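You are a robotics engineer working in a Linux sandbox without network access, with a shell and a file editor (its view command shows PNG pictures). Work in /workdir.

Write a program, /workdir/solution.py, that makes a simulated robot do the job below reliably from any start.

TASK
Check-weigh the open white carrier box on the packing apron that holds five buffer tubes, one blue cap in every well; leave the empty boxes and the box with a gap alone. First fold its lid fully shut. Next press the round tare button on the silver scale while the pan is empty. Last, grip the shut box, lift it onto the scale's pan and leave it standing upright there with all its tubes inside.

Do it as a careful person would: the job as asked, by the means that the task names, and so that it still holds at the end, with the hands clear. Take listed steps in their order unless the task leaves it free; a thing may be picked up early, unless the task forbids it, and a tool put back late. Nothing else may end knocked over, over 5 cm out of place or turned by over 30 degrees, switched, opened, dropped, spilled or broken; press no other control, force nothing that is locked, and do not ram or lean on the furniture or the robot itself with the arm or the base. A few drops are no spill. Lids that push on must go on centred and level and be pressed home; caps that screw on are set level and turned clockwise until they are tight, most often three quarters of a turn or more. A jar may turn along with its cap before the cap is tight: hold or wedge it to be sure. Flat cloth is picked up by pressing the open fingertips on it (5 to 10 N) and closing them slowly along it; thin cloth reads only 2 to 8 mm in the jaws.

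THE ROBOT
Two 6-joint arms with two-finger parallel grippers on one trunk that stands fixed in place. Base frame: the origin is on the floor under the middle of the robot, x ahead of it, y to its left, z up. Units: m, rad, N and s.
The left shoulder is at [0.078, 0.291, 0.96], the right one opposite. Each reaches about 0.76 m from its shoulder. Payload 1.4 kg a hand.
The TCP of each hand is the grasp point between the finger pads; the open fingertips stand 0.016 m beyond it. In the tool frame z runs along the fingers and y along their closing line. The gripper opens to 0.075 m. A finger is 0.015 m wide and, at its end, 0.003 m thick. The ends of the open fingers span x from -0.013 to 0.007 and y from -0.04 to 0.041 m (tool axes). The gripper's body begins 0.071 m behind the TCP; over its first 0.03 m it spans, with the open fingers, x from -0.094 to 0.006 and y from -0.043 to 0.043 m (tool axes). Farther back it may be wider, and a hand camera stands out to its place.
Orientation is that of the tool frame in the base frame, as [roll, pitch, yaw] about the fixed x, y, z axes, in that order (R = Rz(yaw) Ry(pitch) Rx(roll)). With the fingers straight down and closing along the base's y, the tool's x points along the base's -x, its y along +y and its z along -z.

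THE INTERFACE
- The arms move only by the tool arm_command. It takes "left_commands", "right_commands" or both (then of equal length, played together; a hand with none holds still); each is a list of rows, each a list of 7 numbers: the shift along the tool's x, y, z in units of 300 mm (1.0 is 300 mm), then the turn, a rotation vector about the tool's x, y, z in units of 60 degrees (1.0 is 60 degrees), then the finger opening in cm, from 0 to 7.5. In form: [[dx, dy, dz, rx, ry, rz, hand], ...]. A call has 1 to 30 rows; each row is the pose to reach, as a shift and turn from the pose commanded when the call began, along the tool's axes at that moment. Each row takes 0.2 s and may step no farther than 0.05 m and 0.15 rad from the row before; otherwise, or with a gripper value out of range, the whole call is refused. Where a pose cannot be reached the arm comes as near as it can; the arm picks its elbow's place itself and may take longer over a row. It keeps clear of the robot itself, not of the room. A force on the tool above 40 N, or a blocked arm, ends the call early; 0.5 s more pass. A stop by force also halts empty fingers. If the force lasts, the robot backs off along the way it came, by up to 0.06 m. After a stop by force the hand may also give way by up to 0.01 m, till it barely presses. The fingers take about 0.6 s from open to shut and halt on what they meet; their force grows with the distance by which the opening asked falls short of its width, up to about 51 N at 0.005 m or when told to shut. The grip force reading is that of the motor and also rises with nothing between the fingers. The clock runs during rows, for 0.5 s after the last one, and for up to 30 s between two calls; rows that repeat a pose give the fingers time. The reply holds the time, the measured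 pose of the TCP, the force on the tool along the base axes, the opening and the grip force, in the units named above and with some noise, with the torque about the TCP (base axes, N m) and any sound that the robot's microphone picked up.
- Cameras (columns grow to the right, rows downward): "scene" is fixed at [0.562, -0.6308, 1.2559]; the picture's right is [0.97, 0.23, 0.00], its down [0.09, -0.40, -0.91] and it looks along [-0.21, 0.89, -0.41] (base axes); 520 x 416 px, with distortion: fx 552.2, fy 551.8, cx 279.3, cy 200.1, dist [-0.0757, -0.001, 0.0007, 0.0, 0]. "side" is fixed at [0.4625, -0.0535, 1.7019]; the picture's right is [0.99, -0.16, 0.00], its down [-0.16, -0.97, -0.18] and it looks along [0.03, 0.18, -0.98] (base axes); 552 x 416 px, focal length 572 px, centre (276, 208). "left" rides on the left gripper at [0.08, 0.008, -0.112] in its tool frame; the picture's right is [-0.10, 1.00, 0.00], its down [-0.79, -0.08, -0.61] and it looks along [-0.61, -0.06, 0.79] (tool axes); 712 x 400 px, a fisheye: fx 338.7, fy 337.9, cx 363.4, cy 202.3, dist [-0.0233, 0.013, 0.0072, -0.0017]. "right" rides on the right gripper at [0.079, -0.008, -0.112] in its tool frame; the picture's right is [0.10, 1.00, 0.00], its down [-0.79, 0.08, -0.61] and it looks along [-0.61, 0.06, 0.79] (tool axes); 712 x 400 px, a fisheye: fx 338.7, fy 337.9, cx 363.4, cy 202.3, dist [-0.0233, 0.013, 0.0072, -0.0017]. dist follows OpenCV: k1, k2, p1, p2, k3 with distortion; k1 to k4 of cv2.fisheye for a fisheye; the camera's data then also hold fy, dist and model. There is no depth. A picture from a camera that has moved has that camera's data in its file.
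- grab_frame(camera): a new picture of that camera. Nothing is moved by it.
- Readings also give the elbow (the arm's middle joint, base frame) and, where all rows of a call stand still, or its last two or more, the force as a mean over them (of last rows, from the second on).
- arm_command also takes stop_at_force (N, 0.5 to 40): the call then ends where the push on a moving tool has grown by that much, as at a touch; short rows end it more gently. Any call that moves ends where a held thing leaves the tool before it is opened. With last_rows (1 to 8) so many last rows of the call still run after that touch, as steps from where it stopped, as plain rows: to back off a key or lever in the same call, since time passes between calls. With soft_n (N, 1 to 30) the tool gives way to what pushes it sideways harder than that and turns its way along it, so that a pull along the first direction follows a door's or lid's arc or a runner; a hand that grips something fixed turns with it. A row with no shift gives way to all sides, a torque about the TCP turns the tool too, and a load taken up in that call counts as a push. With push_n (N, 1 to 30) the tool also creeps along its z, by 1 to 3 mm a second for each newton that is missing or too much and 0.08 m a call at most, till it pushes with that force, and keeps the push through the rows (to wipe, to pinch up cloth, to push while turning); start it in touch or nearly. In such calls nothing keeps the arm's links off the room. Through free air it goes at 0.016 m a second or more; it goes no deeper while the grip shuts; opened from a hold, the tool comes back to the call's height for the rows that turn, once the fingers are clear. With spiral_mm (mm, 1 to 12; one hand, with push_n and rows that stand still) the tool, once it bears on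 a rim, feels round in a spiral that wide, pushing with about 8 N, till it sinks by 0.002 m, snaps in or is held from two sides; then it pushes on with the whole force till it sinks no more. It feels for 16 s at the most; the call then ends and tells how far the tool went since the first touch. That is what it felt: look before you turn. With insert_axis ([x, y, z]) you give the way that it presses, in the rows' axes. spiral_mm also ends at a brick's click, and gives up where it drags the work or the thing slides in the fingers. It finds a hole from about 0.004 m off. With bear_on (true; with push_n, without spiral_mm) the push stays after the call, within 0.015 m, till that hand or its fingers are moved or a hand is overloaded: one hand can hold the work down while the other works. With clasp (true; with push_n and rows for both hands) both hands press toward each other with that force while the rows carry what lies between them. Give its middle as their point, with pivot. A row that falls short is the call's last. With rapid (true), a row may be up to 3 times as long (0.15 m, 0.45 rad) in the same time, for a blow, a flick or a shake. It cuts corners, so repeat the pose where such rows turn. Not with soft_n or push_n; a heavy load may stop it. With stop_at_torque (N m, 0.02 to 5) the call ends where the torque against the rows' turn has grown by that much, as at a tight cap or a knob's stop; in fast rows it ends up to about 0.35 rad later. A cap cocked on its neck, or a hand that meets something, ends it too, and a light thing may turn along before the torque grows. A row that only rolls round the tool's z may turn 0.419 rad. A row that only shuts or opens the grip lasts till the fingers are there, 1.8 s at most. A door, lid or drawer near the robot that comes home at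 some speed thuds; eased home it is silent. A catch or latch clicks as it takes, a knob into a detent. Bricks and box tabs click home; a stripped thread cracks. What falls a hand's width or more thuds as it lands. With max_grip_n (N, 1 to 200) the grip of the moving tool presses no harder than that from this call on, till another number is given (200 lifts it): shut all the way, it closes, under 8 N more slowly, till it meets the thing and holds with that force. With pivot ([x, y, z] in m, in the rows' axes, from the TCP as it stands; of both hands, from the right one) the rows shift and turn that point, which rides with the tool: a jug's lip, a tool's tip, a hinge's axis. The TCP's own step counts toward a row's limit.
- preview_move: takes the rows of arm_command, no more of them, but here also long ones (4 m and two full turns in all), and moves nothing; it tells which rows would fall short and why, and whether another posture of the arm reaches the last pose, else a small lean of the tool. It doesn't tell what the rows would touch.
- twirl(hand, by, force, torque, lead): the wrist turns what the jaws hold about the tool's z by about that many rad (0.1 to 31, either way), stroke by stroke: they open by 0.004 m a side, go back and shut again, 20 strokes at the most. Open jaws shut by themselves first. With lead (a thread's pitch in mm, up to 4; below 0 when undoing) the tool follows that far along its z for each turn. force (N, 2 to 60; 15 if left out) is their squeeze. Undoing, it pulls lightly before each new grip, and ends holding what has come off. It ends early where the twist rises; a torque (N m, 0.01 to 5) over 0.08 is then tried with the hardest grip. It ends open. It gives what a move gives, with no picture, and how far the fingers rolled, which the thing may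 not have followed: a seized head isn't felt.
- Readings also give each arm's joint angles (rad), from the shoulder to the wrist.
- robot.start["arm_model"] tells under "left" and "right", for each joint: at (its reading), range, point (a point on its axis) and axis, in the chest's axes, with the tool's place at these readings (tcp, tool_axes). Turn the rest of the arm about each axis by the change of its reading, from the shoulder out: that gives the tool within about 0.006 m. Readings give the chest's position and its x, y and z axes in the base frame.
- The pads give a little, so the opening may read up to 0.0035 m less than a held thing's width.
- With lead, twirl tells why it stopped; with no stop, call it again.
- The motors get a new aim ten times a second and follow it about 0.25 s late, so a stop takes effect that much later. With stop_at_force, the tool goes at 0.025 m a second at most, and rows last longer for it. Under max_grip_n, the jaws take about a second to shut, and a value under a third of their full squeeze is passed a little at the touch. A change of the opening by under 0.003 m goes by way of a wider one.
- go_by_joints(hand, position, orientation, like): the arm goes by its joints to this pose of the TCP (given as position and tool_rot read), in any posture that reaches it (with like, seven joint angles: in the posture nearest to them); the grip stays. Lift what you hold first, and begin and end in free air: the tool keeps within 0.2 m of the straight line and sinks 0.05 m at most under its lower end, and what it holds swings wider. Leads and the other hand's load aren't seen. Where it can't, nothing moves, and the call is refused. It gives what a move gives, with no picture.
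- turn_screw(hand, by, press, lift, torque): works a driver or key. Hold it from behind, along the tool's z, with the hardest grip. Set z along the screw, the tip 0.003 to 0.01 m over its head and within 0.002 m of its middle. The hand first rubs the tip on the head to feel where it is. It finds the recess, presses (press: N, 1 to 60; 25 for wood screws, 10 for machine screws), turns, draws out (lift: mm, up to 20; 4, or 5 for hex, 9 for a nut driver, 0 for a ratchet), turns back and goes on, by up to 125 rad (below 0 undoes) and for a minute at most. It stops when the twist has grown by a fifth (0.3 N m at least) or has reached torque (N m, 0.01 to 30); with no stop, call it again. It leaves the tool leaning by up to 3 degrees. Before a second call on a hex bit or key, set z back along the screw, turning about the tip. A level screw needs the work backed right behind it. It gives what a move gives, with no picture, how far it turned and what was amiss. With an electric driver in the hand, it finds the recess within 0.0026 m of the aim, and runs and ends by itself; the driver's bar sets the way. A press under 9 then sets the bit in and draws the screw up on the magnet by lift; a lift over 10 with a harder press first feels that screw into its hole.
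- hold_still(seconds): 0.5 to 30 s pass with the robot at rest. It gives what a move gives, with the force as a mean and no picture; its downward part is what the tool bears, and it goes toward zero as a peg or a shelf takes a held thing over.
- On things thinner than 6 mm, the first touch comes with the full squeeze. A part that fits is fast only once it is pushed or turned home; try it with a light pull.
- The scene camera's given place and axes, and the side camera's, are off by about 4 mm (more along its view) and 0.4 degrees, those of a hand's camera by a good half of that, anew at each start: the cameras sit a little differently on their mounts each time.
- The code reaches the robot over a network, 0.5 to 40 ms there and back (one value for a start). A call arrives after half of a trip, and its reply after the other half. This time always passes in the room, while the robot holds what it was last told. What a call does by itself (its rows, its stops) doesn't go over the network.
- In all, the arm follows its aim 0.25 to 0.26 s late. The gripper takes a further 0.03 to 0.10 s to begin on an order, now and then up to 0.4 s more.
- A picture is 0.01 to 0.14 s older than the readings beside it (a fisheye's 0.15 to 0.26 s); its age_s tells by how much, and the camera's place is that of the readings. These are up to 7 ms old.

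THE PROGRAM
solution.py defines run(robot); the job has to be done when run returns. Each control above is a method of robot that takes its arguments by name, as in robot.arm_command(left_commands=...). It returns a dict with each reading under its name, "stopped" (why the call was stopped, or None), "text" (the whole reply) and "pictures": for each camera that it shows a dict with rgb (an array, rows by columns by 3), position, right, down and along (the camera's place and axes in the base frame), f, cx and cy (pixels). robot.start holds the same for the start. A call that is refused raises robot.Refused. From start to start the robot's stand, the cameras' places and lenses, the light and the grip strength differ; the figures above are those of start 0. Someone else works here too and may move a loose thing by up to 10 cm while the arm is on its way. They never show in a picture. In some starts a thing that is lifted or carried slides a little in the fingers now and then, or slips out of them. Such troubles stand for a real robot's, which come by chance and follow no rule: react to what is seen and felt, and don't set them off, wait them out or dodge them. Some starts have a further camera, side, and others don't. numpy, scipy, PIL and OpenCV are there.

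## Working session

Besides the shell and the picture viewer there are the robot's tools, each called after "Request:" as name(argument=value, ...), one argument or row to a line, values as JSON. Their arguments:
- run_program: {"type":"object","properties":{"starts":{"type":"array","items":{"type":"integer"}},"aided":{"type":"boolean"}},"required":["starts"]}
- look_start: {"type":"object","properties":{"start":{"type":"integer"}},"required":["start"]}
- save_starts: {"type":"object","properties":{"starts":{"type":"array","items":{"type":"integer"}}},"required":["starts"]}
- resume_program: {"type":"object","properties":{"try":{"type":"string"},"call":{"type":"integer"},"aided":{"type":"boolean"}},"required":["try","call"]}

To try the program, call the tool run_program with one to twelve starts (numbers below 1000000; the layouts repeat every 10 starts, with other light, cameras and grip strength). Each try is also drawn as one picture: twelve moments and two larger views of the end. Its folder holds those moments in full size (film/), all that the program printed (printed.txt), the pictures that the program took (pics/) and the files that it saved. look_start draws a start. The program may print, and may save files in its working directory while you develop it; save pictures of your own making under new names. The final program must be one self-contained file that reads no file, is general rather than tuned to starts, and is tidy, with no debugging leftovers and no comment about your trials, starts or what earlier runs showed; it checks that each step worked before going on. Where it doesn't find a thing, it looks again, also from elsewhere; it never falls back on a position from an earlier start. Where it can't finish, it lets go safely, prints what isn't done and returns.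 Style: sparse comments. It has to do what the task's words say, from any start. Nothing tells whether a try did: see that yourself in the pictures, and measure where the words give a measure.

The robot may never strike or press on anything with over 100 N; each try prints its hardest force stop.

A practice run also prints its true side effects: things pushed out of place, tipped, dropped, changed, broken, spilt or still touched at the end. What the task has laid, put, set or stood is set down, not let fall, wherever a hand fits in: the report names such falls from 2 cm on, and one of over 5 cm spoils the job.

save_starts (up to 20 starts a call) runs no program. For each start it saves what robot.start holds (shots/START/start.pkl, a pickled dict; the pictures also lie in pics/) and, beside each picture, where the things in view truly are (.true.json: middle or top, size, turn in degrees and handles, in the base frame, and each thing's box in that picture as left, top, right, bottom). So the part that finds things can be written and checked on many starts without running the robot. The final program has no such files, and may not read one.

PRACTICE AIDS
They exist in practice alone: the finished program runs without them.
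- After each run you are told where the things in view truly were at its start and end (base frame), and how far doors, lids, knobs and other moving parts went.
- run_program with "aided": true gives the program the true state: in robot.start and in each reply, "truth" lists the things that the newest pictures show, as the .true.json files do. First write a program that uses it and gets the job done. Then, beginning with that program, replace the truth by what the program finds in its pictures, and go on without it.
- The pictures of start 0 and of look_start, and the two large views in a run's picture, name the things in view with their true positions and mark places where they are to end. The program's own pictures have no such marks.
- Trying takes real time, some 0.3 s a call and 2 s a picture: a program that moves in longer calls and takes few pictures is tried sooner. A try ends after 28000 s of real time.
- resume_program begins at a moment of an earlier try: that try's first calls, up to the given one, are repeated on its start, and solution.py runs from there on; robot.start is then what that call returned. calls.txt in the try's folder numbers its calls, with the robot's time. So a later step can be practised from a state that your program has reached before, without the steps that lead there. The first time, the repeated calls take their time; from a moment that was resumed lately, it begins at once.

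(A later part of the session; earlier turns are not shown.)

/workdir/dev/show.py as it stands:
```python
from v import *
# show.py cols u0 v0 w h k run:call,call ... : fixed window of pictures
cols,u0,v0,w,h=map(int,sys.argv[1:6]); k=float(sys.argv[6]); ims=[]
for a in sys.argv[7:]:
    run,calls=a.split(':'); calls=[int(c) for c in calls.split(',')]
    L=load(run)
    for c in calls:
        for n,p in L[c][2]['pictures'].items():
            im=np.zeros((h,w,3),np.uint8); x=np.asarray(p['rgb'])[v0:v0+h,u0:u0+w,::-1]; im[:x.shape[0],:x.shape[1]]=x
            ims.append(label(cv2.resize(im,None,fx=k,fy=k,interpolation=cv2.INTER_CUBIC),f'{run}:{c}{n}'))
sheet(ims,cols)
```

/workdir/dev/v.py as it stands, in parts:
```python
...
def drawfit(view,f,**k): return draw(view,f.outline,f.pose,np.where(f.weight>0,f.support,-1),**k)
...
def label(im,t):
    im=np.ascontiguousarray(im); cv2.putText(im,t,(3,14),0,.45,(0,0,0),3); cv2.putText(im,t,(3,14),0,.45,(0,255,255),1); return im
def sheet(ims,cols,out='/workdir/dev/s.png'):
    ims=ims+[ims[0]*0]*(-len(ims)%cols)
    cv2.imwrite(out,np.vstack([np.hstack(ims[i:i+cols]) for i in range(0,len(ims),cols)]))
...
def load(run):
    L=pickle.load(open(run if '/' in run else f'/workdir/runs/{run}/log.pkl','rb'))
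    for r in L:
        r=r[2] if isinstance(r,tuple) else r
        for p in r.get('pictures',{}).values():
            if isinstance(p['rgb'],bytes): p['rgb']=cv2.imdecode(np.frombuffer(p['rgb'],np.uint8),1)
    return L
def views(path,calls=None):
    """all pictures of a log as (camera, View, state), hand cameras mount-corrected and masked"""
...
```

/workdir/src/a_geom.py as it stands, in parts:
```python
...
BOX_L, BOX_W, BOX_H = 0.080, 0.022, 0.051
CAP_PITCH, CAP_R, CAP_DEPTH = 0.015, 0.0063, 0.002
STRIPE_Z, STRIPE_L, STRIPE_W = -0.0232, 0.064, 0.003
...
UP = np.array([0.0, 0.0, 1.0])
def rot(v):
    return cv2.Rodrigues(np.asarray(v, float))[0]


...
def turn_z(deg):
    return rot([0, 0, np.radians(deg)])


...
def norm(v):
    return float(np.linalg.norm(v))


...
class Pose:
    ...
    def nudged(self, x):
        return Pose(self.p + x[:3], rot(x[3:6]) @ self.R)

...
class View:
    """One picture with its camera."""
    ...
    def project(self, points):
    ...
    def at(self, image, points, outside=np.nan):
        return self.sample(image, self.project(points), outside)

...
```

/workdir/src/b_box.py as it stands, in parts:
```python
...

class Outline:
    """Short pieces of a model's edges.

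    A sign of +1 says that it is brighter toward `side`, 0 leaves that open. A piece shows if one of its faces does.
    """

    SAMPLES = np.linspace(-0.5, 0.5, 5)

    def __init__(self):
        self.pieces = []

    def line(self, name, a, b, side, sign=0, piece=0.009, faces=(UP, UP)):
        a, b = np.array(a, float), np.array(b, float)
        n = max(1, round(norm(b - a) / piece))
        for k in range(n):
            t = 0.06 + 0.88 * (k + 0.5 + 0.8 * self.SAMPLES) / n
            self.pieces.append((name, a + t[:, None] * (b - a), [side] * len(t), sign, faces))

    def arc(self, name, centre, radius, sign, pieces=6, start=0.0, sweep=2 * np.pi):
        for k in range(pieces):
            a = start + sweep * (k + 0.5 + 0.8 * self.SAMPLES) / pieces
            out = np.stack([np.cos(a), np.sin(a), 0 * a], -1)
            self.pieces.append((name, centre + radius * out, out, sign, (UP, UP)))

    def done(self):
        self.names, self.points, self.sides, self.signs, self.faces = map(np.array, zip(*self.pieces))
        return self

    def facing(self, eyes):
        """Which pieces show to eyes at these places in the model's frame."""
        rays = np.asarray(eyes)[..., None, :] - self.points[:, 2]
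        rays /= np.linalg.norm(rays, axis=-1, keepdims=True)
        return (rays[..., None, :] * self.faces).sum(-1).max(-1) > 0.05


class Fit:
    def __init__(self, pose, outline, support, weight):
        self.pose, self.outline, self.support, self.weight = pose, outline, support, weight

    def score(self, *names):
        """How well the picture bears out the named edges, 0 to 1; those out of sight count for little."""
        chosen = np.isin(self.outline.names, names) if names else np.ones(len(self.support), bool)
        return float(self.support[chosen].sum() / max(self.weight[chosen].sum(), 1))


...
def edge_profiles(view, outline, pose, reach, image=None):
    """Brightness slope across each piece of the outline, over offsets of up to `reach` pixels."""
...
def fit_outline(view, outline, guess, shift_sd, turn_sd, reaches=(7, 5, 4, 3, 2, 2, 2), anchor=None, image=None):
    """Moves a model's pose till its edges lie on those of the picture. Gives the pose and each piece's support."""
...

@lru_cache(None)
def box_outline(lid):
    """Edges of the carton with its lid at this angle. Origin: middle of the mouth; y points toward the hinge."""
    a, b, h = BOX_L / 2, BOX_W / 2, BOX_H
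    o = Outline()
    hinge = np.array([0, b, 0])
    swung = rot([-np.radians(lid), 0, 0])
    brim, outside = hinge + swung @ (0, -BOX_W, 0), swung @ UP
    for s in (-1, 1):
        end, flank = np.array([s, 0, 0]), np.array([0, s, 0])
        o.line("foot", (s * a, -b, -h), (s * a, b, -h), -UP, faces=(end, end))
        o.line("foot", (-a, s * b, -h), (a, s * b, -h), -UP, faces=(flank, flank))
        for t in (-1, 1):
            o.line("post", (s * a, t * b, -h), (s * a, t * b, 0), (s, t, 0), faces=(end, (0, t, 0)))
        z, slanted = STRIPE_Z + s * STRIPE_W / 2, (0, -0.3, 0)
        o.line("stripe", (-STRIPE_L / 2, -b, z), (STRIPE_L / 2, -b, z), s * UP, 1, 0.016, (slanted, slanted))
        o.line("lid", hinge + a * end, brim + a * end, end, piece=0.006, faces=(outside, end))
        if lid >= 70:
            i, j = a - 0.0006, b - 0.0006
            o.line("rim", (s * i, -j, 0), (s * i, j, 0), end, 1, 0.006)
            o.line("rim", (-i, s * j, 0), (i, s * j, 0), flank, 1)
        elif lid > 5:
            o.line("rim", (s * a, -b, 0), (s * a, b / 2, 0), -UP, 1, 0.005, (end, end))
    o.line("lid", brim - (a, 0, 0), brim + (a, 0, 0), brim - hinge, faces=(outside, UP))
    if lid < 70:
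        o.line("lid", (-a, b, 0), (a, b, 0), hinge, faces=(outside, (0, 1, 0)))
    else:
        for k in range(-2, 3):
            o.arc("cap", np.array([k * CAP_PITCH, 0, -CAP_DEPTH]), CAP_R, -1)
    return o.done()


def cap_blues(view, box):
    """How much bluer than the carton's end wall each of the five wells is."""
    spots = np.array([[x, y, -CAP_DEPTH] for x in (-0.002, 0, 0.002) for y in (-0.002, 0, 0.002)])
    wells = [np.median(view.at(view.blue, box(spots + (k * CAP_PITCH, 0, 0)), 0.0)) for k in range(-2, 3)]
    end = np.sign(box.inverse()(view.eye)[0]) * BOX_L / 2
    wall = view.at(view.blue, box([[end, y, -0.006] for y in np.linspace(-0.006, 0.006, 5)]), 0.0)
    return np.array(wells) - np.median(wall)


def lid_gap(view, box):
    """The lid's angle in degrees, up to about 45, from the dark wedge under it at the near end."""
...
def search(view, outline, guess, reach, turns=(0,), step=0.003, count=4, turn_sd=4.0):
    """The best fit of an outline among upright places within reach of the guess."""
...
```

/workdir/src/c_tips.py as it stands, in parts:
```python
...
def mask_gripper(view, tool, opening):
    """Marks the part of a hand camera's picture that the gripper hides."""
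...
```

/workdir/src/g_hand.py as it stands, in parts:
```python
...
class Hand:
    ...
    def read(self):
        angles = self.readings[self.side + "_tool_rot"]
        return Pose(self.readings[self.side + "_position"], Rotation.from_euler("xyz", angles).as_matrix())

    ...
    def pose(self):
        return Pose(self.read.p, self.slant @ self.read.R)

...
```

View /workdir/dev/s.png

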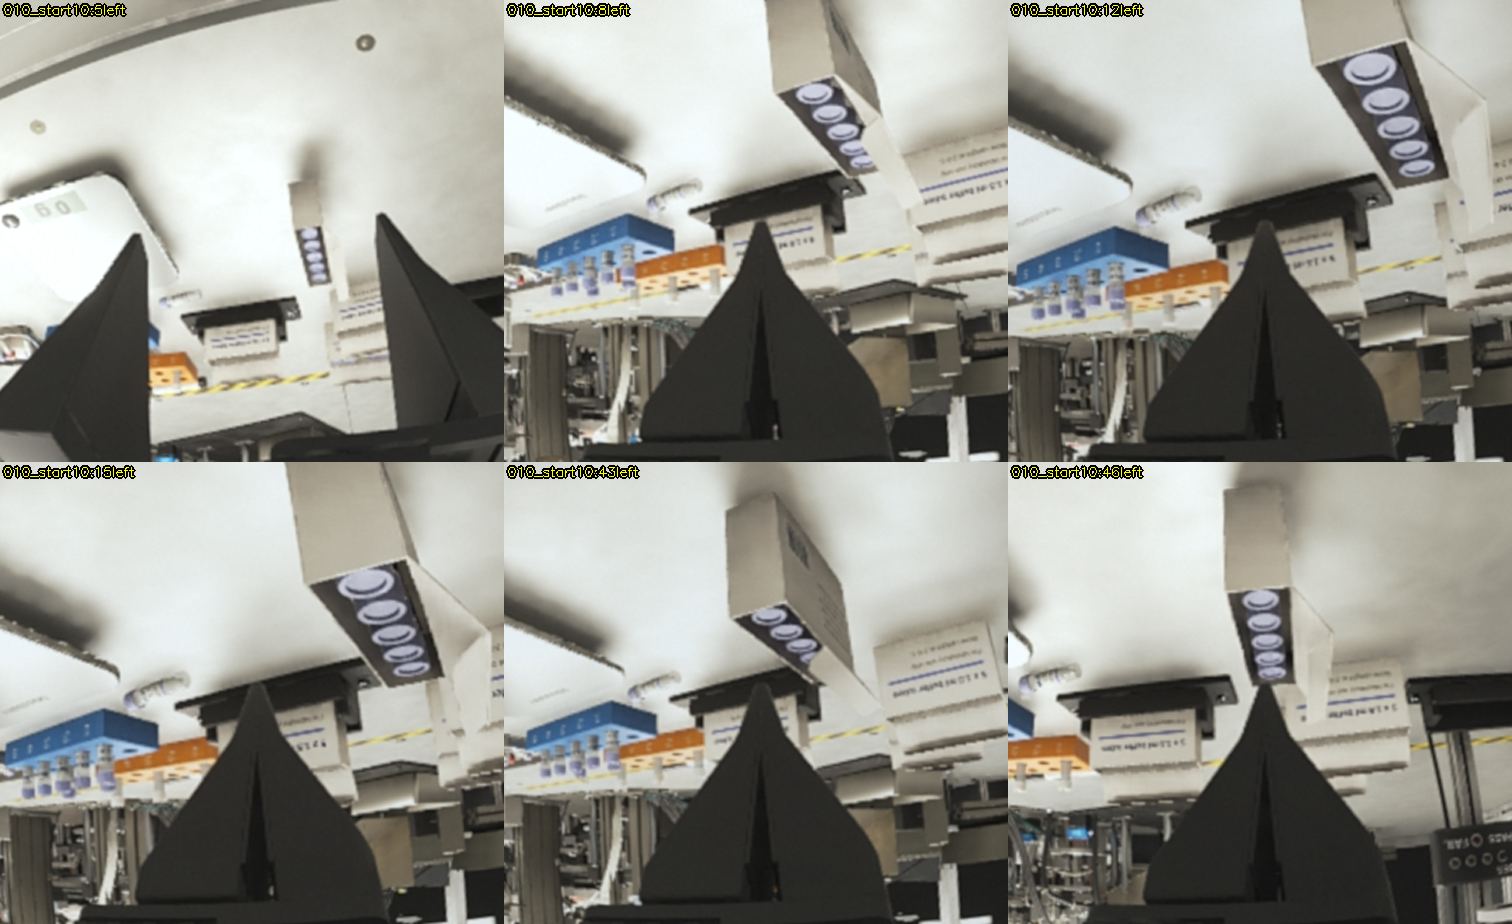

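```bash
cd /workdir && python - <<'E'
import json,glob
t=json.load(open(glob.glob('shots/4/pics/*left.true.json')[0]))
t=t if isinstance(t,list) else t.get('things',t)
for x in t:
    if x['name'] in('box lid','carrier box'): print(x)
E
for s in 3 4 5 8 9; do grep -E ' box (1|[1-9]0)' runs/010_start$s/notes.txt | head -12 | awk '{printf "%s:%s/%s ", $1,$3,$(NF-5)}'; echo; done
cd dev && python show.py 4 230 20 260 260 1.5 010_start4:14,23,26,29,32,35,38,42 010_start6:14,32,38,42
```

```text
{'name': 'box lid', 'centre': [0.55, 0.067, 0.883], 'handles': [[0.55, 0.072, 0.89]], 'moves': 'turns', 'axis': [-1.0, 0.0, 0.0], 'pivot': [0.55, 0.061, 0.871], 'now': 120.0, 'shut_open': [0.0, 115.0], 'box': [330, 301, 342, 346]}
{'name': 'carrier box', 'centre': [0.55, 0.05, 0.845], 'size': [0.08, 0.022, 0.051], 'yaw': 0.0, 'tilt': 0, 'foot_top_z': [0.82, 0.871], 'box': [312, 272, 339, 335]}
7:120/120.0 11:120/120.0 14:120/120.0 17:120/120.0 20:115/113.0 23:100/101.2 26:90/88.7 29:80/80.8 32:70/70.2 35:50/53.6 38:30/37.5 42:30/36.9 
7:120/120.0 11:120/120.0 14:120/120.0 17:120/120.0 20:115/120.0 23:100/109.1 26:90/103.1 29:80/89.2 32:70/73.3 35:50/64.5 38:30/42.0 42:30/41.9 
7:120/120.0 11:120/120.0 14:120/120.0 17:120/120.0 20:115/105.8 23:100/98.4 26:90/90.2 29:80/77.4 32:70/66.1 35:50/48.3 38:30/28.9 42:30/28.8 
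7:120/120.0 11:120/120.0 14:120/120.0 17:120/120.0 20:115/120.0 23:100/113.2 26:90/102.2 29:80/90.0 32:70/79.6 35:50/68.2 38:30/43.5 42:30/43.5 
7:120/120.0 11:120/120.0 14:120/120.0 17:120/120.0 20:115/118.6 23:100/104.0 26:90/95.4 29:80/85.0 32:70/69.9 35:50/60.0 38:30/35.7 42:30/35.5 
```

View /workdir/dev/s.png

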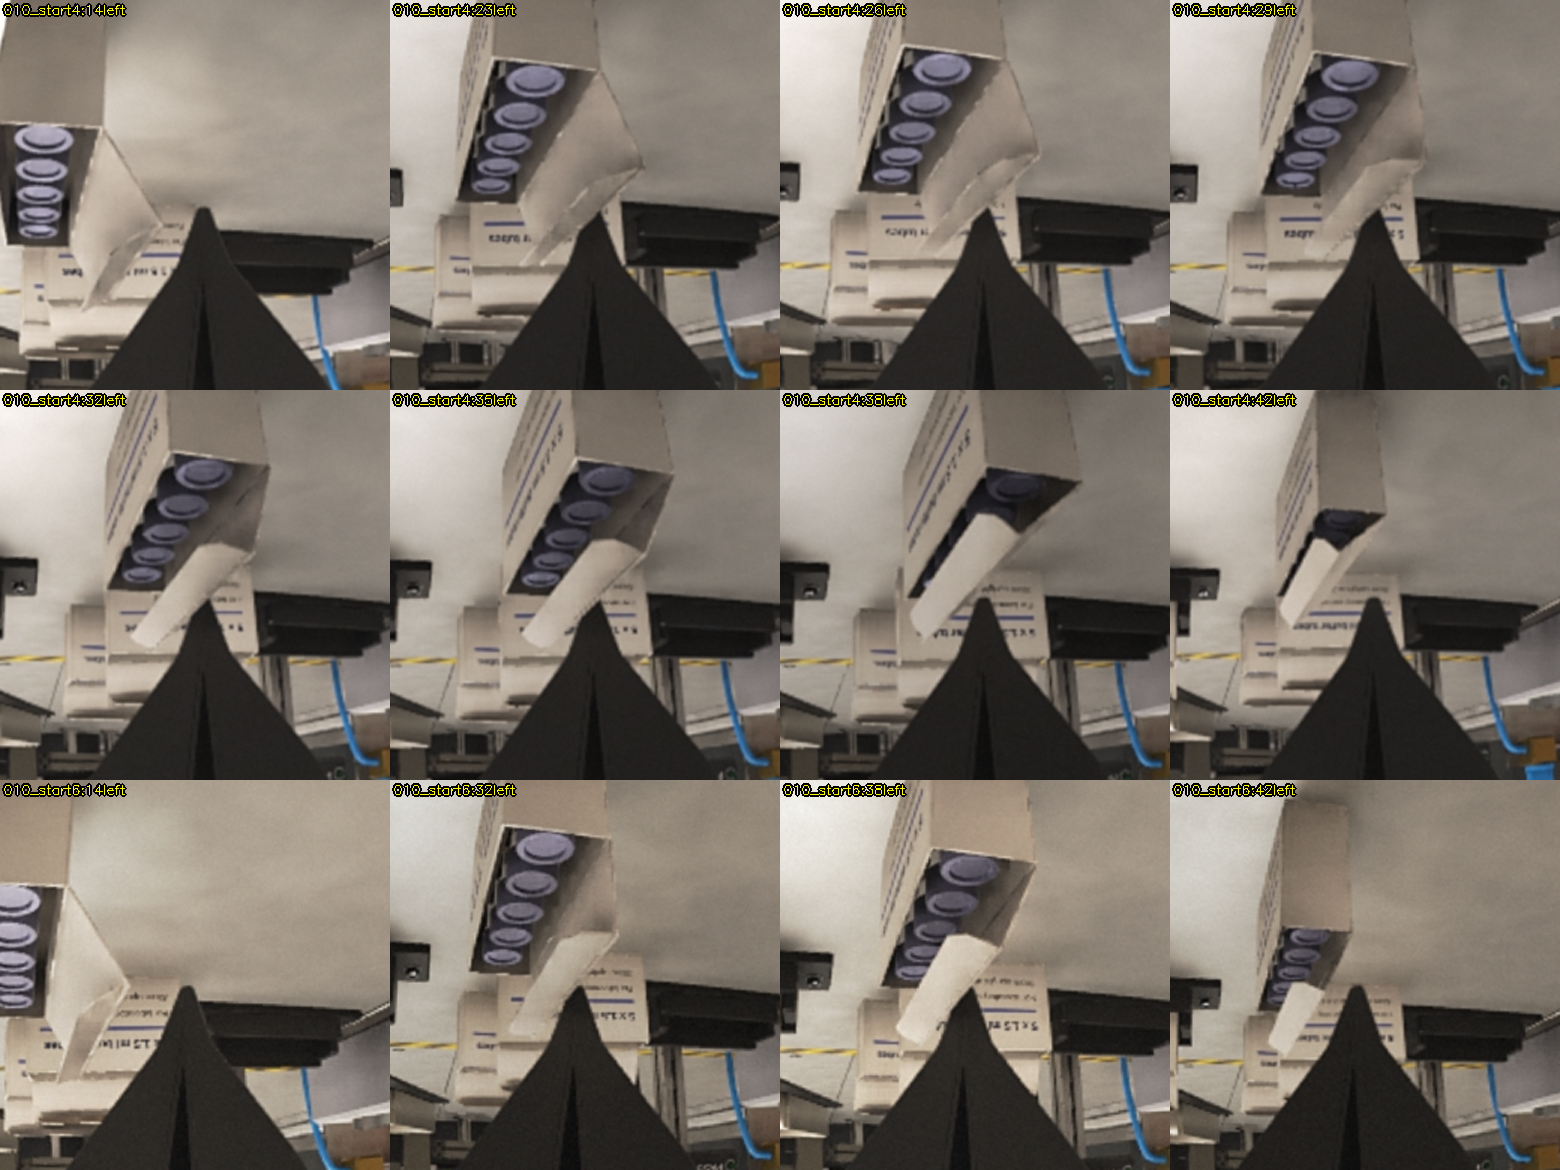

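```bash
cd /workdir && for s in 3 4 9; do grep -E 'weigh|gripped|carry|down|scale ' runs/010_start$s/notes.txt | tail -17 | cut -c1-110; echo; done; cd dev; python show.py 3 0 0 712 400 0.72 010_start7:106,112,117 010_start3:$(grep -E ' scale ' ../runs/010_start3/notes.txt | tail -5 | head -3| awk '{printf "%s,",$1}' | sed 's/,$//') 010_start4:$(grep -E ' scale ' ../runs/010_start4/notes.txt | tail -3 | awk '{printf "%s,",$1}' | sed 's/,$//')
```

```text
 83 scale 0.64 0.73 0.49 0.71 d [ 1.5  2.  -3.8] [ 0.4 -0.1  1.1] 
 86 scale 0.62 0.79 0.55 0.33 d [-0.2 -0.2  1.6] [-0.7  0.1  0.1] 
 92 weigh left 47 55 
 96 scale 0.64 0.61 0.65 0.71 d [-0.7 -9.  17.2] [-0.7  0.8 -3.6] 
109 gripped 0.02 10.4 
114 carry 0 21.6 [-13.    1.6 -10.5] 
117 carry 0.33 21.6 [-13.8   1.8  -7.9] 
120 carry 0.66 21.6 [-12.8   1.6  -7.5] 
122 scale 0.67 0.66 0.82 0.41 d [-7.1  8.7  0.1] [ 0.  -1.6  0.3] 
125 carry 1 21.6 [-12.2   2.6  -6.9] 
127 scale 0.65 0.57 0.88 0.44 d [ 2.3 -5.8 -0.3] [-0.6  0.3  0.2] 
128 down [-5.2 -1.7 -5.6] [ 6.4  2.6 12.8] 
130 scale 0.63 0.57 0.81 0.45 d [1.6 3.7 1.3] [-0.3 -0.2  0.1] 
131 down [-2.5  0.3 -1.2] [ 5.7  2.7 11.5] 
134 down [-1.4 -0.1 -0.2] [ 4.4  4.4 -6.5] 
137 down [-1.5  0.1 -1.4] [ 5.8  3.6 -4.9] 
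149 scale 0.62 0.74 0.37 0.71 d [-4.6 -5.6 -3.8] [1.1 4.7 0.1] 

 99 scale 0.66 0.76 0.44 0.82 d [ 2.8  1.  -2.8] [0.7 0.6 1. ] 
102 scale 0.61 0.76 0.38 0.72 d [ 0.5 -1.9 -0.2] [ 0.1  0.5 -0.3] 
111 weigh right 43 55 
114 scale 0.75 0.75 0.79 0.67 d [ 1.8 -2.   2.7] [-1.  -0.8  0.1] 
127 gripped 0.02 14.0 
132 carry 0 21.5 [-11.8   1.2 -13.5] 
135 carry 0.33 21.5 [-11.4   2.2 -14.1] 
138 carry 0.66 21.5 [-10.4   0.7 -14.7] 
140 scale 0.45 0.65 0.00 0.00 d [15.2 -4.8 -9. ] [ 3.2 -2.3  2.2] 
143 carry 1 21.5 [-10.6   1.8 -15.9] 
145 scale 0.63 0.49 0.91 0.00 d [-8.8  6.3 -1.9] [-0.6 -2.3 -2.2] 
146 down [-1.2  0.3 -1.4] [-0.5 -0.7 -4.9] 
148 scale 0.65 0.58 0.86 0.00 d [-0. -1. -1.] [-0.1 -0.1  0.2] 
149 down [-1.1  0.5 -2.3] [ 0.  -2.2 -4.2] 
152 down [0.3 0.3 0. ] [ 0.8 -2.6 -4.5] 
155 down [1.3 0.3 2.5] [-1.8 -2.9 -8.6] 
167 scale 0.73 0.68 0.81 0.72 d [-4.4  4.4  0.1] [0.2 0.7 0. ] 

 77 scale 0.71 0.67 0.72 0.76 d [-1.7  1.9  2.4] [0.1 1.6 0.2] 
 80 scale 0.70 0.80 0.55 0.73 d [-0.2  2.5 -1. ] [-0.7 -1.5 -0.1] 
 89 weigh right 43 55 
 92 scale 0.76 0.78 0.79 0.63 d [ 5.  -3.6  1.2] [-1.1 -1.2 -0.4] 
106 gripped 0.02 12.2 
111 carry 0 21.2 [-11.1   3.1  -7. ] 
114 carry 0.33 21.2 [-5.5  2.6 -5.3] 
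117 carry 0.66 21.2 [-5.7  5.2 -1.7] 
119 scale 0.44 0.64 0.00 0.00 d [ 9.5 -2.5 -0.7] [ 0.4 -0.1 -0.5] 
122 carry 1 21.2 [-6.8  4.  -2.5] 
124 scale 0.64 0.53 0.91 0.00 d [-5.4  2.  -0.1] [ 0.4 -0.2 -0.4] 
125 down [-0.3  0.4 -0. ] [ 3.4 -0.5 -0.9] 
127 scale 0.62 0.51 0.86 0.00 d [ 0.   1.1 -0.3] [-0.6 -0.3 -0.1] 
128 down [-0.7 -0.3 -1.5] [-0.7 -0.8 -6.6] 
131 down [-0.4  0.1 -1.1] [-0.6 -0.7 -5.6] 
134 down [ 0.2 -0.4  1.6] [-0.8 -0.3 -7.3] 
146 scale 0.75 0.72 0.82 0.70 d [-5.4  2.6  0.2] [ 1.1 -0.1  1.1] 
```

View /workdir/dev/s.png

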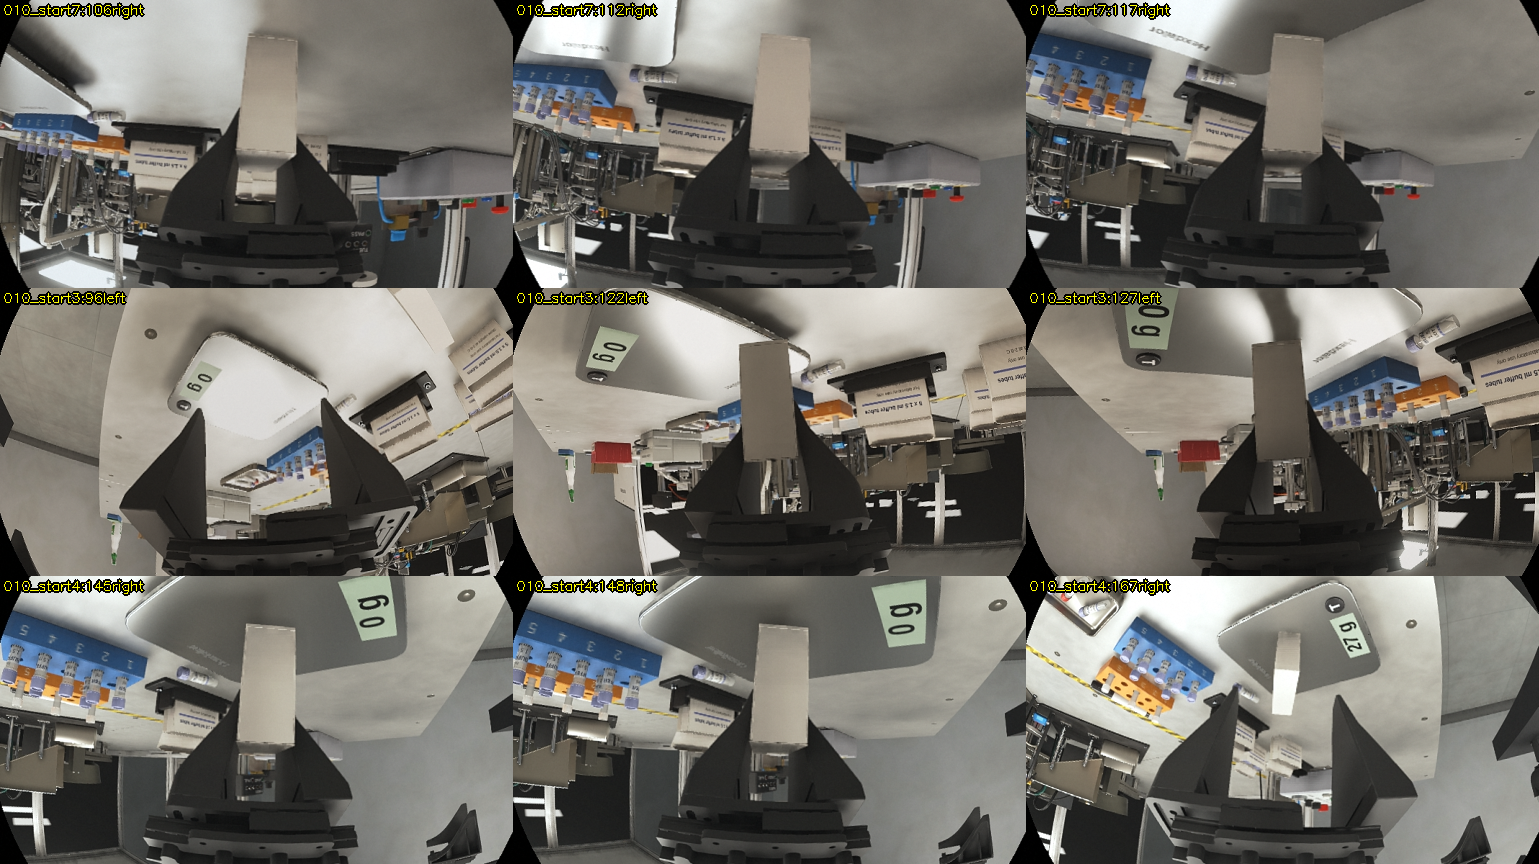

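```bash
cd /workdir
cp -r src dev/src_v1
python - <<'E'
import re
s=open('src/b_box.py').read()
a=s.index('class Outline:'); b=s.index('class Fit:')
s=s[:a]+'''class Outline:
    """Short pieces of a model's edges.

    A sign of +1 says that it is brighter toward `side`, 0 leaves that open. A piece shows if one of its faces does
    and no screen hides it. Screens are panels of the carton, each given by two points of its cross-section.
    """

    SAMPLES = np.linspace(-0.5, 0.5, 5)

    def __init__(self, screens=()):
        self.pieces, self.screens = [], screens

    def line(self, name, a, b, side, sign=0, piece=0.009, faces=(UP, UP)):
        a, b = np.array(a, float), np.array(b, float)
        n = max(1, round(norm(b - a) / piece))
        for k in range(n):
            t = 0.06 + 0.88 * (k + 0.5 + 0.8 * self.SAMPLES) / n
            self.pieces.append((name, a + t[:, None] * (b - a), [side] * len(t), sign, faces))

    def arc(self, name, centre, radius, sign, pieces=6, start=0.0, sweep=2 * np.pi):
        for k in range(pieces):
            a = start + sweep * (k + 0.5 + 0.8 * self.SAMPLES) / pieces
            out = np.stack([np.cos(a), np.sin(a), 0 * a], -1)
            self.pieces.append((name, centre + radius * out, out, sign, (UP, UP)))

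    def done(self):
        self.names, self.points, self.sides, self.signs, self.faces = map(np.array, zip(*self.pieces))
        return self

    def facing(self, eyes):
        """Which pieces show to eyes at these places in the model's frame."""
        middles = self.points[:, 2]
        rays = np.asarray(eyes)[..., None, :] - middles
        rays /= np.linalg.norm(rays, axis=-1, keepdims=True)
        shown = (rays[..., None, :] * self.faces).sum(-1).max(-1) > 0.05
        for a, b in self.screens:
            normal = np.cross((1, 0, 0), b - a)
            way = (a - middles) @ normal / (rays @ normal + 1e-12)
            hit = middles + way[..., None] * rays
            share = (hit - a) @ (b - a) / norm(b - a) ** 2
            shown &= ~((way > 0.001) & (abs(share - 0.5) < 0.5) & (abs(hit[..., 0]) < BOX_L / 2))
        return shown


'''+s[b:]
a=s.index('@lru_cache(None)\ndef box_outline'); b=s.index('def cap_blues')
s=s[:a]+'''@lru_cache(None)
def box_outline(lid):
    """Edges of the carton with its lid at this angle. Origin: middle of the mouth; y points toward the hinge."""
    a, b, h = BOX_L / 2, BOX_W / 2, BOX_H
    hinge, front, length = np.array([0, b, 0]), np.array([0, -b, 0]), np.array([a, 0, 0])
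    swung = rot([-np.radians(lid), 0, 0])
    brim, outside = hinge + swung @ (0, -LID_W, 0), swung @ UP
    lip = brim - FLAP_W * outside
    o = Outline([(hinge, brim), (brim, lip), (front, front - h * UP), (hinge, hinge - h * UP)])
    for s in (-1, 1):
        end, flank = np.array([s, 0, 0]), np.array([0, s, 0])
        o.line("foot", (s * a, -b, -h), (s * a, b, -h), -UP, faces=(end, end))
        o.line("foot", (-a, s * b, -h), (a, s * b, -h), -UP, faces=(flank, flank))
        for t in (-1, 1):
            o.line("post", (s * a, t * b, -h), (s * a, t * b, 0), (s, t, 0), faces=(end, (0, t, 0)))
        z, slanted = STRIPE_Z + s * STRIPE_W / 2, (0, -0.3, 0)
        o.line("stripe", (-STRIPE_L / 2, -b, z), (STRIPE_L / 2, -b, z), s * UP, 1, 0.016, (slanted, slanted))
        o.line("lid", hinge + s * length, brim + s * length, end, piece=0.006, faces=(UP, end))
        if lid > 5:
            i, j = a - 0.0006, b - 0.0006
            o.line("rim", (s * i, -j, 0), (s * i, j, 0), end, 1, 0.005)
        if lid > 25:
            o.line("rim", (-i, s * j, 0), (i, s * j, 0), flank, 1)
    o.line("lid", brim - length, brim + length, brim - hinge)
    if lid < 70:
        o.line("lid", hinge - length, hinge + length, hinge, faces=(outside, (0, 1, 0)))
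    if lid > 25:
        o.line("lid", lip - 0.9 * length, lip + 0.9 * length, -outside)
        for k in range(-2, 3):
            o.arc("cap", np.array([k * CAP_PITCH, 0, -CAP_DEPTH]), CAP_R, -1)
    return o.done()


'''+s[b:]
open('src/b_box.py','w').write(s)
s=open('src/a_geom.py').read()
s=s.replace("CAP_PITCH, CAP_R","LID_W, FLAP_W = 0.0215, 0.009\nCAP_PITCH, CAP_R")
open('src/a_geom.py','w').write(s)
E
cat > dev/data.py <<'E'
from v import *
import os
def truth_box(st,ref):
    T=st.get('truth') or []
    bs=[x for x in T if x['name']=='carrier box']
    if not bs: return None
    b=min(bs,key=lambda x:norm(np.subtract(x['centre'],ref)))
    if norm(np.subtract(b['centre'],ref))>.06: return None
    ls=[x for x in T if x['name']=='box lid' and norm(np.subtract(x['centre'],b['centre']))<.06]
    return b,(ls[0]['now'] if ls else None)
def labelled(run):
    """(call, View, state, truth pose of mouth, lid, tilt)"""
    out=[]; ref=None
    for n,v,st in views(f'/workdir/runs/{run}/log.pkl'):
        if ref is None:
            bs=[x for x in st.get('truth',[]) if x['name']=='carrier box']; ref=min(bs,key=lambda x:x['centre'][0])['centre']
        if n not in('left','right') or st['call']==0: continue
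        t=truth_box(st,ref)
        if t is None or t[1] is None: continue
        b,lid=t; ref=b['centre']
        out.append((st['call'],n,v,st,Pose(np.add(b['centre'],(0,0,.026)),turn_z(b['yaw'])),lid,b['tilt']))
    return out
E
cat > dev/t11.py <<'E'
from data import *
ims=[]
for run,calls in (('010_start4',(14,23,29,35,38,42)),('010_start6',(32,38,42,45)),('010_start3',(38,45))):
    for c,n,v,st,P,lid,tilt in labelled(run):
        if c in calls:
            f=search(v,box_outline(lid),P,.021)
            ims.append(label(drawfit(v,f,size=190,k=2),f'{run[4:]}:{c} lid {lid} {f.score():.2f} {f.score("lid"):.2f}'))
sheet(ims,4)
E
cd dev && python t11.py
```

```text
(no output)
```

View /workdir/dev/s.png

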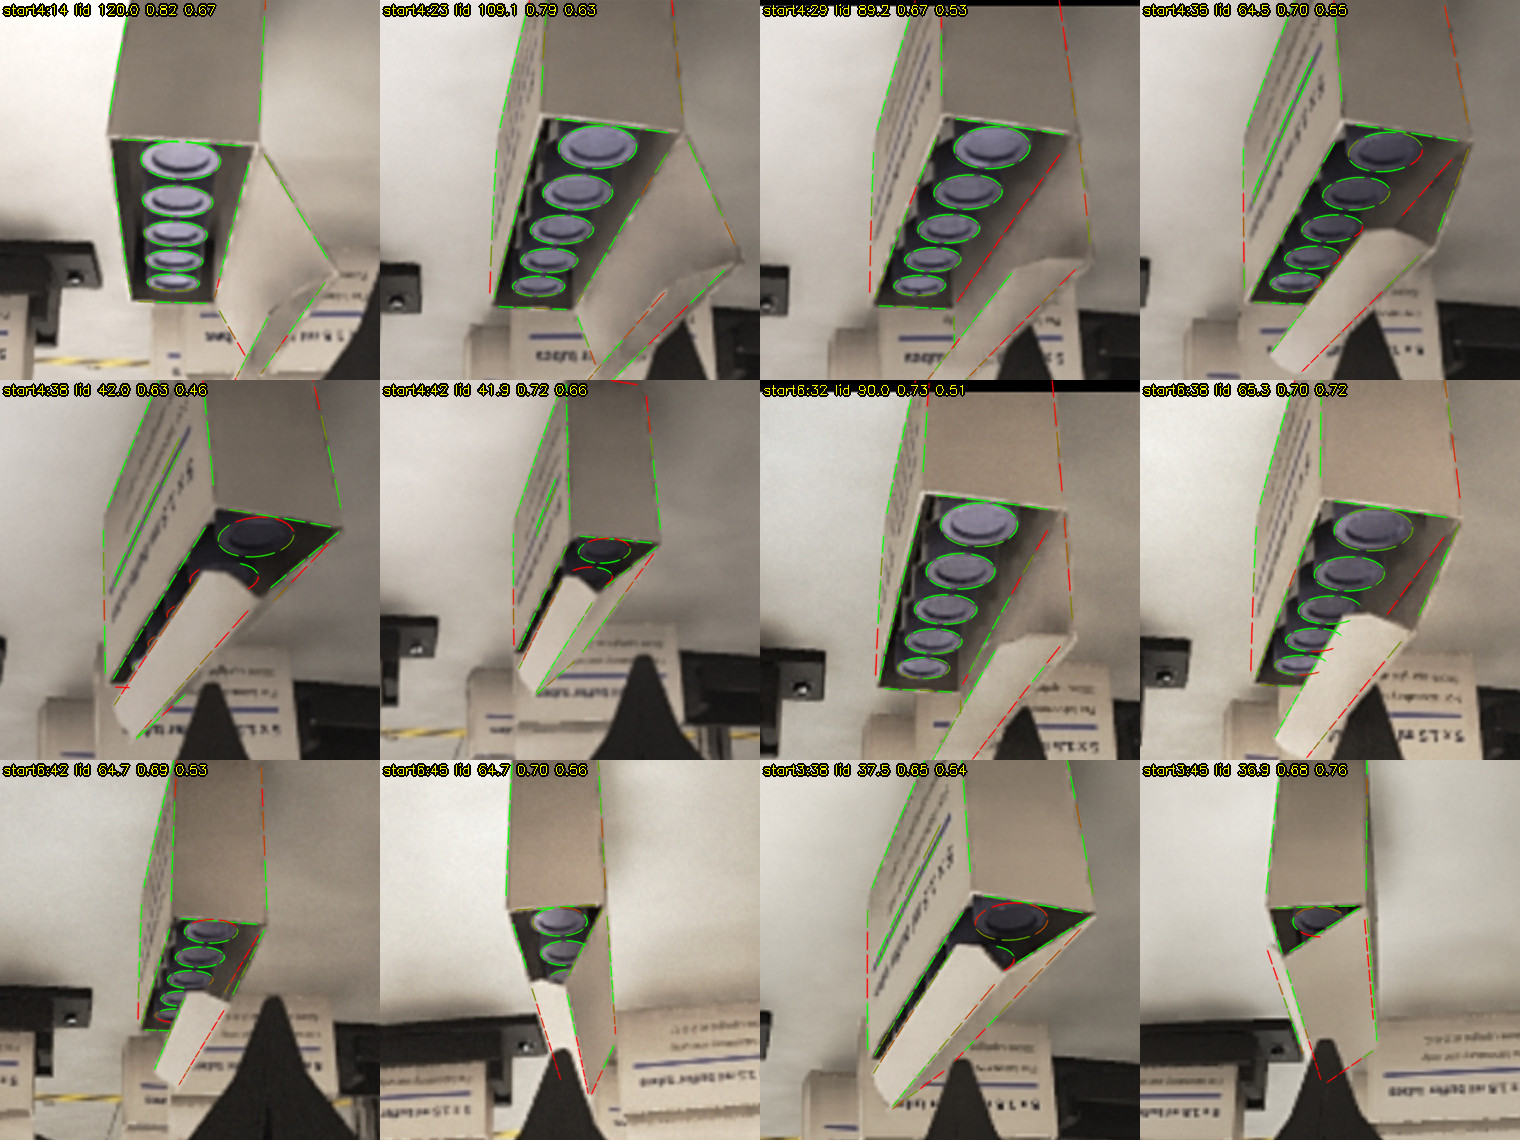

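```bash
cd /workdir/dev && cat > mk.py <<'E'
from data import *
from multiprocessing import Pool
def one(run):
    out=[]
    for c,n,v,st,P,lid,tilt in labelled(run):
        if st[n+'_opening']>.005 and st[n+'_opening']<.04: continue
        if norm(P.p-v.eye)>.26: continue
        uv=v.project(P.p)
        if not(60<uv[0]<650 and 20<uv[1]<330): continue
        f=search(v,box_outline(round(lid)),P,.024,turns=(-4,4))
        v.data={k:x for k,x in v.data.items() if k!='rgb'}
        out.append((run,c,v,f.pose,f.score(),lid,tilt,P))
    return out
if __name__=='__main__':
    runs=sorted(os.path.basename(d) for d in glob.glob('/workdir/runs/009_*')+glob.glob('/workdir/runs/010_*'))
    with Pool(os.cpu_count()) as p: R=sum(p.map(one,runs),[])
    for r in R: r[2].rgb=r[2].rgb.astype(np.uint8); r[2].logs=None
    pickle.dump([(a,b,v.__dict__,P.__dict__,s,l,t,Q.__dict__) for a,b,v,P,s,l,t,Q in R],open('/tmp/set.pkl','wb'))
    print(len(R),np.percentile([r[4] for r in R],[1,5,25,50,75])*100)
E
nproc; time python mk.py
cat >> data.py <<'E'
def getset():
    out=[]
    for a,b,vd,P,s,l,t,Q in pickle.load(open('/tmp/set.pkl','rb')):
        v=View.__new__(View); v.__dict__=vd
        out.append((a,b,v,Pose(**P),s,l,t,Pose(**Q)))
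    return out
E
cat > t12.py <<'E'
from data import *
import v as V
S=[s for s in getset() if s[4]>.55 and s[5]>28][::3]
print(len(S))
def strength(view,pose,a,b):
    o=Outline(); o.line('x',a,b,(0,1,1),piece=.012); o.done()
    uv,normal,off,st,w=edge_profiles(view,o,pose,2)
    return np.clip(st[:,len(off)//2],0,.15).mean()
for lo,hi in((28,50),(50,85),(85,126)):
    ys=np.arange(.018,.0251,.0005); zs=np.arange(-.013,.0031,.0005)
    A=np.zeros((len(zs),len(ys)))
    for run,c,v,P,s,lid,t,Q in S:
        if not lo<=lid<hi: continue
        sw=rot([-np.radians(lid),0,0])
        pts=np.array([[(0,BOX_W/2,0)+sw@(0,-y,z) for y in ys] for z in zs])[:,:,None]+np.linspace(-.033,.03,22)[:,None]*np.array([1,0,0])
        gy,gx=np.gradient(v.gray); g=np.clip(np.hypot(gx,gy),0,.06)*v.free
        A+=np.nan_to_num(v.at(g,P(pts))).mean(-1)
    print(lo,hi,'y',ys[::2]*1e3)
    for z,row in zip(zs[::2],A[::2]): print(f'{z*1e3:5.0f}',np.round(row[::2]/A.max()*99).astype(int))
E
python t12.py
```

```text
2bash:  2948 Killed                     python mk.py

real	0m55.048s
user	0m2.756s
sys	0m2.380s
Process ForkPoolWorker-1:
Traceback (most recent call last):
BrokenPipeError: [Errno 32] Broken pipe

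During handling of the above exception, another exception occurred:

Traceback (most recent call last):
BrokenPipeError: [Errno 32] Broken pipe
Traceback (most recent call last):
  File "/workdir/dev/t12.py", line 3, in <module>
    S=[s for s in getset() if s[4]>.55 and s[5]>28][::3]
                  ~~~~~~^^
  File "/workdir/dev/data.py", line 25, in getset
    for a,b,vd,P,s,l,t,Q in pickle.load(open('/tmp/set.pkl','rb')):
                                        ~~~~^^^^^^^^^^^^^^^^^^^^^
FileNotFoundError: [Errno 2] No such file or directory: '/tmp/set.pkl'
```

```bash
cd /workdir/dev && pkill -f mk.py; free -m | head -2; cat > mk.py <<'E'
from data import *
for run in sys.argv[1:]:
    out=[]
    for c,n,v,st,P,lid,tilt in labelled(run):
        if st[n+'_opening']>.005 and st[n+'_opening']<.04: continue
        if norm(P.p-v.eye)>.26: continue
        uv=v.project(P.p)
        if not(60<uv[0]<650 and 20<uv[1]<330): continue
        f=search(v,box_outline(round(lid)),P,.024,turns=(-4,4))
        d=dict(v.data); d['rgb']=cv2.imencode('.png',v.rgb.astype(np.uint8))[1]; d['position']=v.eye
        out.append((run,c,d,tp(st,n).__dict__,st[n+'_opening'],f.pose.__dict__,f.score(),lid,tilt,P.__dict__))
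    pickle.dump(out,open(f'/tmp/set_{run}.pkl','wb'))
    print(run,len(out),np.percentile([r[6] for r in out],[0,5,25,50,75])*100)
E
python - <<'E'
s=open('data.py').read()
s=s[:s.index('def getset')]+'''def getset(pick=lambda run,c,score,lid,tilt:True,every=1):
    k=0
    for f in sorted(glob.glob('/tmp/set_*.pkl')):
        for run,c,d,T,op,P,s,l,t,Q in pickle.load(open(f,'rb')):
            if not pick(run,c,s,l,t): continue
            k+=1
            if k%every: continue
            d['rgb']=cv2.imdecode(d['rgb'],1); v=View(d); mask_gripper(v,Pose(**T),op)
            yield run,c,v,Pose(**P),s,l,t,Pose(**Q)
'''
open('data.py','w').write(s)
s=open('t12.py').read()
s=s.replace("S=[s for s in getset() if s[4]>.55 and s[5]>28][::3]\nprint(len(S))\n","").replace("in S:\n        if not lo<=lid<hi: continue","in getset(lambda r,c,s,l,t:s>.55 and lo<=l<hi,1 if hi<100 else 3):")
open('t12.py','w').write(s)
E
(python mk.py 009_start{0,1,2} 010_start{3,4,5} & python mk.py 010_start{6,7,8,9,10}; wait); python t12.py
```

```text
               total        used        free      shared  buff/cache   available
Mem:            3984         350        3589          13         263        3633
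010_start6 17 [34.9 36.9 70.  75.3 77.8]
010_start7 19 [34.4 39.2 43.4 50.8 72. ]
010_start8 24 [38.  40.8 62.7 69.7 74.9]
010_start9 22 [57.7 60.  68.  74.  80.4]
010_start10 52 [39.8 57.  64.3 67.5 70.5]
009_start0 25 [56.  61.8 65.1 73.4 80.2]
009_start1 27 [52.9 60.4 66.8 73.4 77.9]
009_start2 22 [60.3 65.3 69.6 75.2 78.2]
010_start3 23 [65.  67.6 71.2 77.2 80.1]
010_start4 27 [56.9 61.6 71.8 75.2 78. ]
010_start5 22 [59.5 61.8 67.4 75.4 79.2]
28 50 y [18. 19. 20. 21. 22. 23. 24. 25.]
  -13 [83 79 72 57 52 51 52 54]
  -12 [82 77 82 70 59 56 56 57]
  -11 [87 82 84 77 64 62 60 61]
  -10 [84 84 87 91 74 68 65 64]
   -9 [46 54 69 92 85 75 74 73]
   -8 [37 35 28 40 58 64 68 73]
   -7 [35 37 27 23 32 36 42 53]
   -6 [35 36 29 20 26 29 26 35]
   -5 [33 38 33 20 22 28 25 24]
   -4 [29 35 37 24 19 25 25 24]
   -3 [21 30 42 31 18 23 25 24]
   -2 [27 26 38 44 21 20 25 22]
   -1 [46 42 45 60 40 21 24 23]
    0 [47 55 61 87 91 58 46 38]
    1 [30 30 32 47 86 81 69 64]
    2 [30 30 31 33 52 62 53 51]
    3 [32 32 32 32 41 55 50 42]
50 85 y [18. 19. 20. 21. 22. 23. 24. 25.]
  -13 [72 68 67 66 64 63 61 60]
  -12 [72 71 68 66 64 62 62 59]
  -11 [68 67 67 65 65 63 62 66]
  -10 [68 68 70 69 74 83 85 77]
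   -9 [75 82 90 98 98 85 62 48]
   -8 [73 74 65 39 20 19 20 22]
   -7 [40 27 16 11  9 11 15 16]
   -6 [18 15 12  9  9 10 14 17]
   -5 [16 14 11  9 10 10 14 17]
   -4 [17 14 11 10 11 12 15 17]
   -3 [21 18 13 13 13 14 16 21]
   -2 [21 22 18 15 14 15 24 30]
   -1 [21 20 19 19 23 33 31 29]
    0 [23 24 30 43 42 36 35 34]
    1 [40 47 45 41 44 37 29 26]
    2 [42 39 36 33 24 22 22 21]
    3 [37 34 28 21 19 18 19 21]
85 126 y [18. 19. 20. 21. 22. 23. 24. 25.]
  -13 [61 62 61 58 59 64 65 62]
  -12 [64 61 57 52 61 68 69 57]
  -11 [59 54 51 52 69 76 63 49]
  -10 [51 50 49 63 92 73 51 40]
   -9 [43 44 51 88 91 49 44 40]
   -8 [41 47 70 89 45 39 41 43]
   -7 [48 58 75 61 31 38 40 46]
   -6 [52 60 65 46 31 38 44 49]
   -5 [51 59 53 37 32 39 51 50]
   -4 [54 52 47 31 33 46 52 59]
   -3 [49 47 43 28 37 54 61 63]
   -2 [45 46 38 30 48 64 67 69]
   -1 [45 44 36 37 70 70 75 63]
    0 [48 46 39 66 74 84 69 58]
    1 [48 45 52 80 89 74 61 58]
    2 [44 51 69 84 82 61 56 58]
    3 [54 61 84 83 66 56 55 56]
```

```bash
cd /workdir && sed -i 's/LID_W, FLAP_W = 0.0215, 0.009/LID_W, FLAP_W = 0.0217, 0.0095/' src/a_geom.py && cd dev && cat > t13.py <<'E'
from data import *
def lid_angle(view, box, cost=.5, top=.06):
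    def evidence(lid):
        outline = box_outline(lid)
        strength, weight = edge_profiles(view, outline, box, 1)[3:]
        return (np.clip((strength.max(1) - 0.012) / top, 0, 1) - cost * (weight>.5)).sum()
    return max(range(0, 131, 5), key=evidence)
rng=np.random.default_rng(0)
R=[]
for run,c,v,P,s,lid,t,Q in getset(lambda r,c,s,l,t:s>.55 and not(r.endswith('t10') and c>50),1):
    wrong=int(np.clip(5*round((lid+rng.uniform(-25,25))/5),0,120))
    f=search(v,box_outline(wrong),P.nudged(rng.normal(size=6)*[.002,.002,.002,.015,.015,.015]),.006)
    a=lid_angle(v,f.pose)
    g=fit_outline(v,box_outline(a),f.pose,.008,4.)
    b=lid_angle(v,g.pose)
    R.append((run,c,lid,wrong,lid_angle(v,P),a,b,lid_gap(v,g.pose),norm(f.pose.p-P.p)*1e3,norm(g.pose.p-P.p)*1e3,lid_angle(v,P,.3,.04),lid_angle(v,P,.6,.06)))
A=np.array([r[2:] for r in R])
for k,n in((2,'true pose'),(3,'wrong fit'),(4,'refit'),(8,'v2'),(9,'v3')):
    e=abs(A[:,k]-A[:,0]); print(n,len(e),np.percentile(e,[50,75,90,97,100]),(e>10).sum())
print('pos err',np.percentile(A[:,6],[50,90,97,100]),np.percentile(A[:,7],[50,90,97,100]))
for r in R:
    if abs(r[6]-r[2])>10: print(r[0],r[1],np.array(r[2:]))
E
time python t13.py
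```

```text
true pose 225 [ 0.7  2.1  4.   6.2 35. ] 5
wrong fit 225 [  1.5   4.5   9.4  27.5 125. ] 21
refit 225 [ 1.3  4.2  7.1 25.  60. ] 19
v2 225 [  0.8   2.2   5.    9.7 120. ] 6
v3 225 [ 0.8  2.3  4.4 10.6 40. ] 7
pos err [ 1.1  5.   8.3 20.7] [ 0.8  5.   8.4 21.5]
009_start0 45 [38.9 50.  10.  10.  15.  36.7  1.3  2.9 45.  10. ]
009_start0 48 [38.9 55.  40.  60.   5.  20.4 10.7  7.  40.  40. ]
009_start0 56 [11.3 35.  10.  40.  45.   9.8  4.4  4.8 10.  10. ]
009_start0 106 [-0.  25.   0.   5.  25.  54.9  2.2  1.3  0.   0. ]
009_start1 61 [20.4  0.  20.   0.   0.  21.6  2.9  2.8 30.  20. ]
009_start1 64 [19.4 30.  20.  30.  30.  19.1  4.7  4.6 20.  20. ]
009_start1 111 [ 2.9 30.   5.  30.  30.  38.6  2.1  1.8  5.   5. ]
009_start2 45 [22.1 35.  10.  10.  10.  19.6  1.4  0.5 30.  10. ]
009_start2 52 [22.1 35.  20.  40.  35.  19.8  4.5  4.8 20.  20. ]
009_start2 58 [11.2  0.  10.   0.   0.  11.6  0.8  0.7 10.  15. ]
010_start3 45 [36.9 15.  45.  15.  15.  35.8  5.5  5.5 40.  10. ]
010_start3 55 [22.7 35.  10.  20.  10.  22.6  0.7  0.3 10.  10. ]
010_start3 103 [ -0.   15.    0.  125.   60.   73.8   4.8   5.3 120.    0. ]
010_start4 53 [22.3 35.  20.   0.   5.  23.2  2.3  2.4 30.  20. ]
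010_start5 52 [27.8 10.  30.  30.  10.  26.7  1.7  3.1 30.  30. ]
010_start5 99 [-0.  20.  35.  35.  35.  57.8  1.1  1.2  0.  35. ]
010_start8 58 [18.6 40.  15.  30.  35.  16.9  8.9  8.4 15.  15. ]
010_start8 64 [ 8.5 30.  10.  40.  40.   7.6  4.1  4.3 10.  10. ]
010_start8 105 [-0.  10.   0.   5.  25.  68.4  3.2  2.6 25.   0. ]
real	1m5.284s
user	1m3.807s
sys	0m1.276s
```

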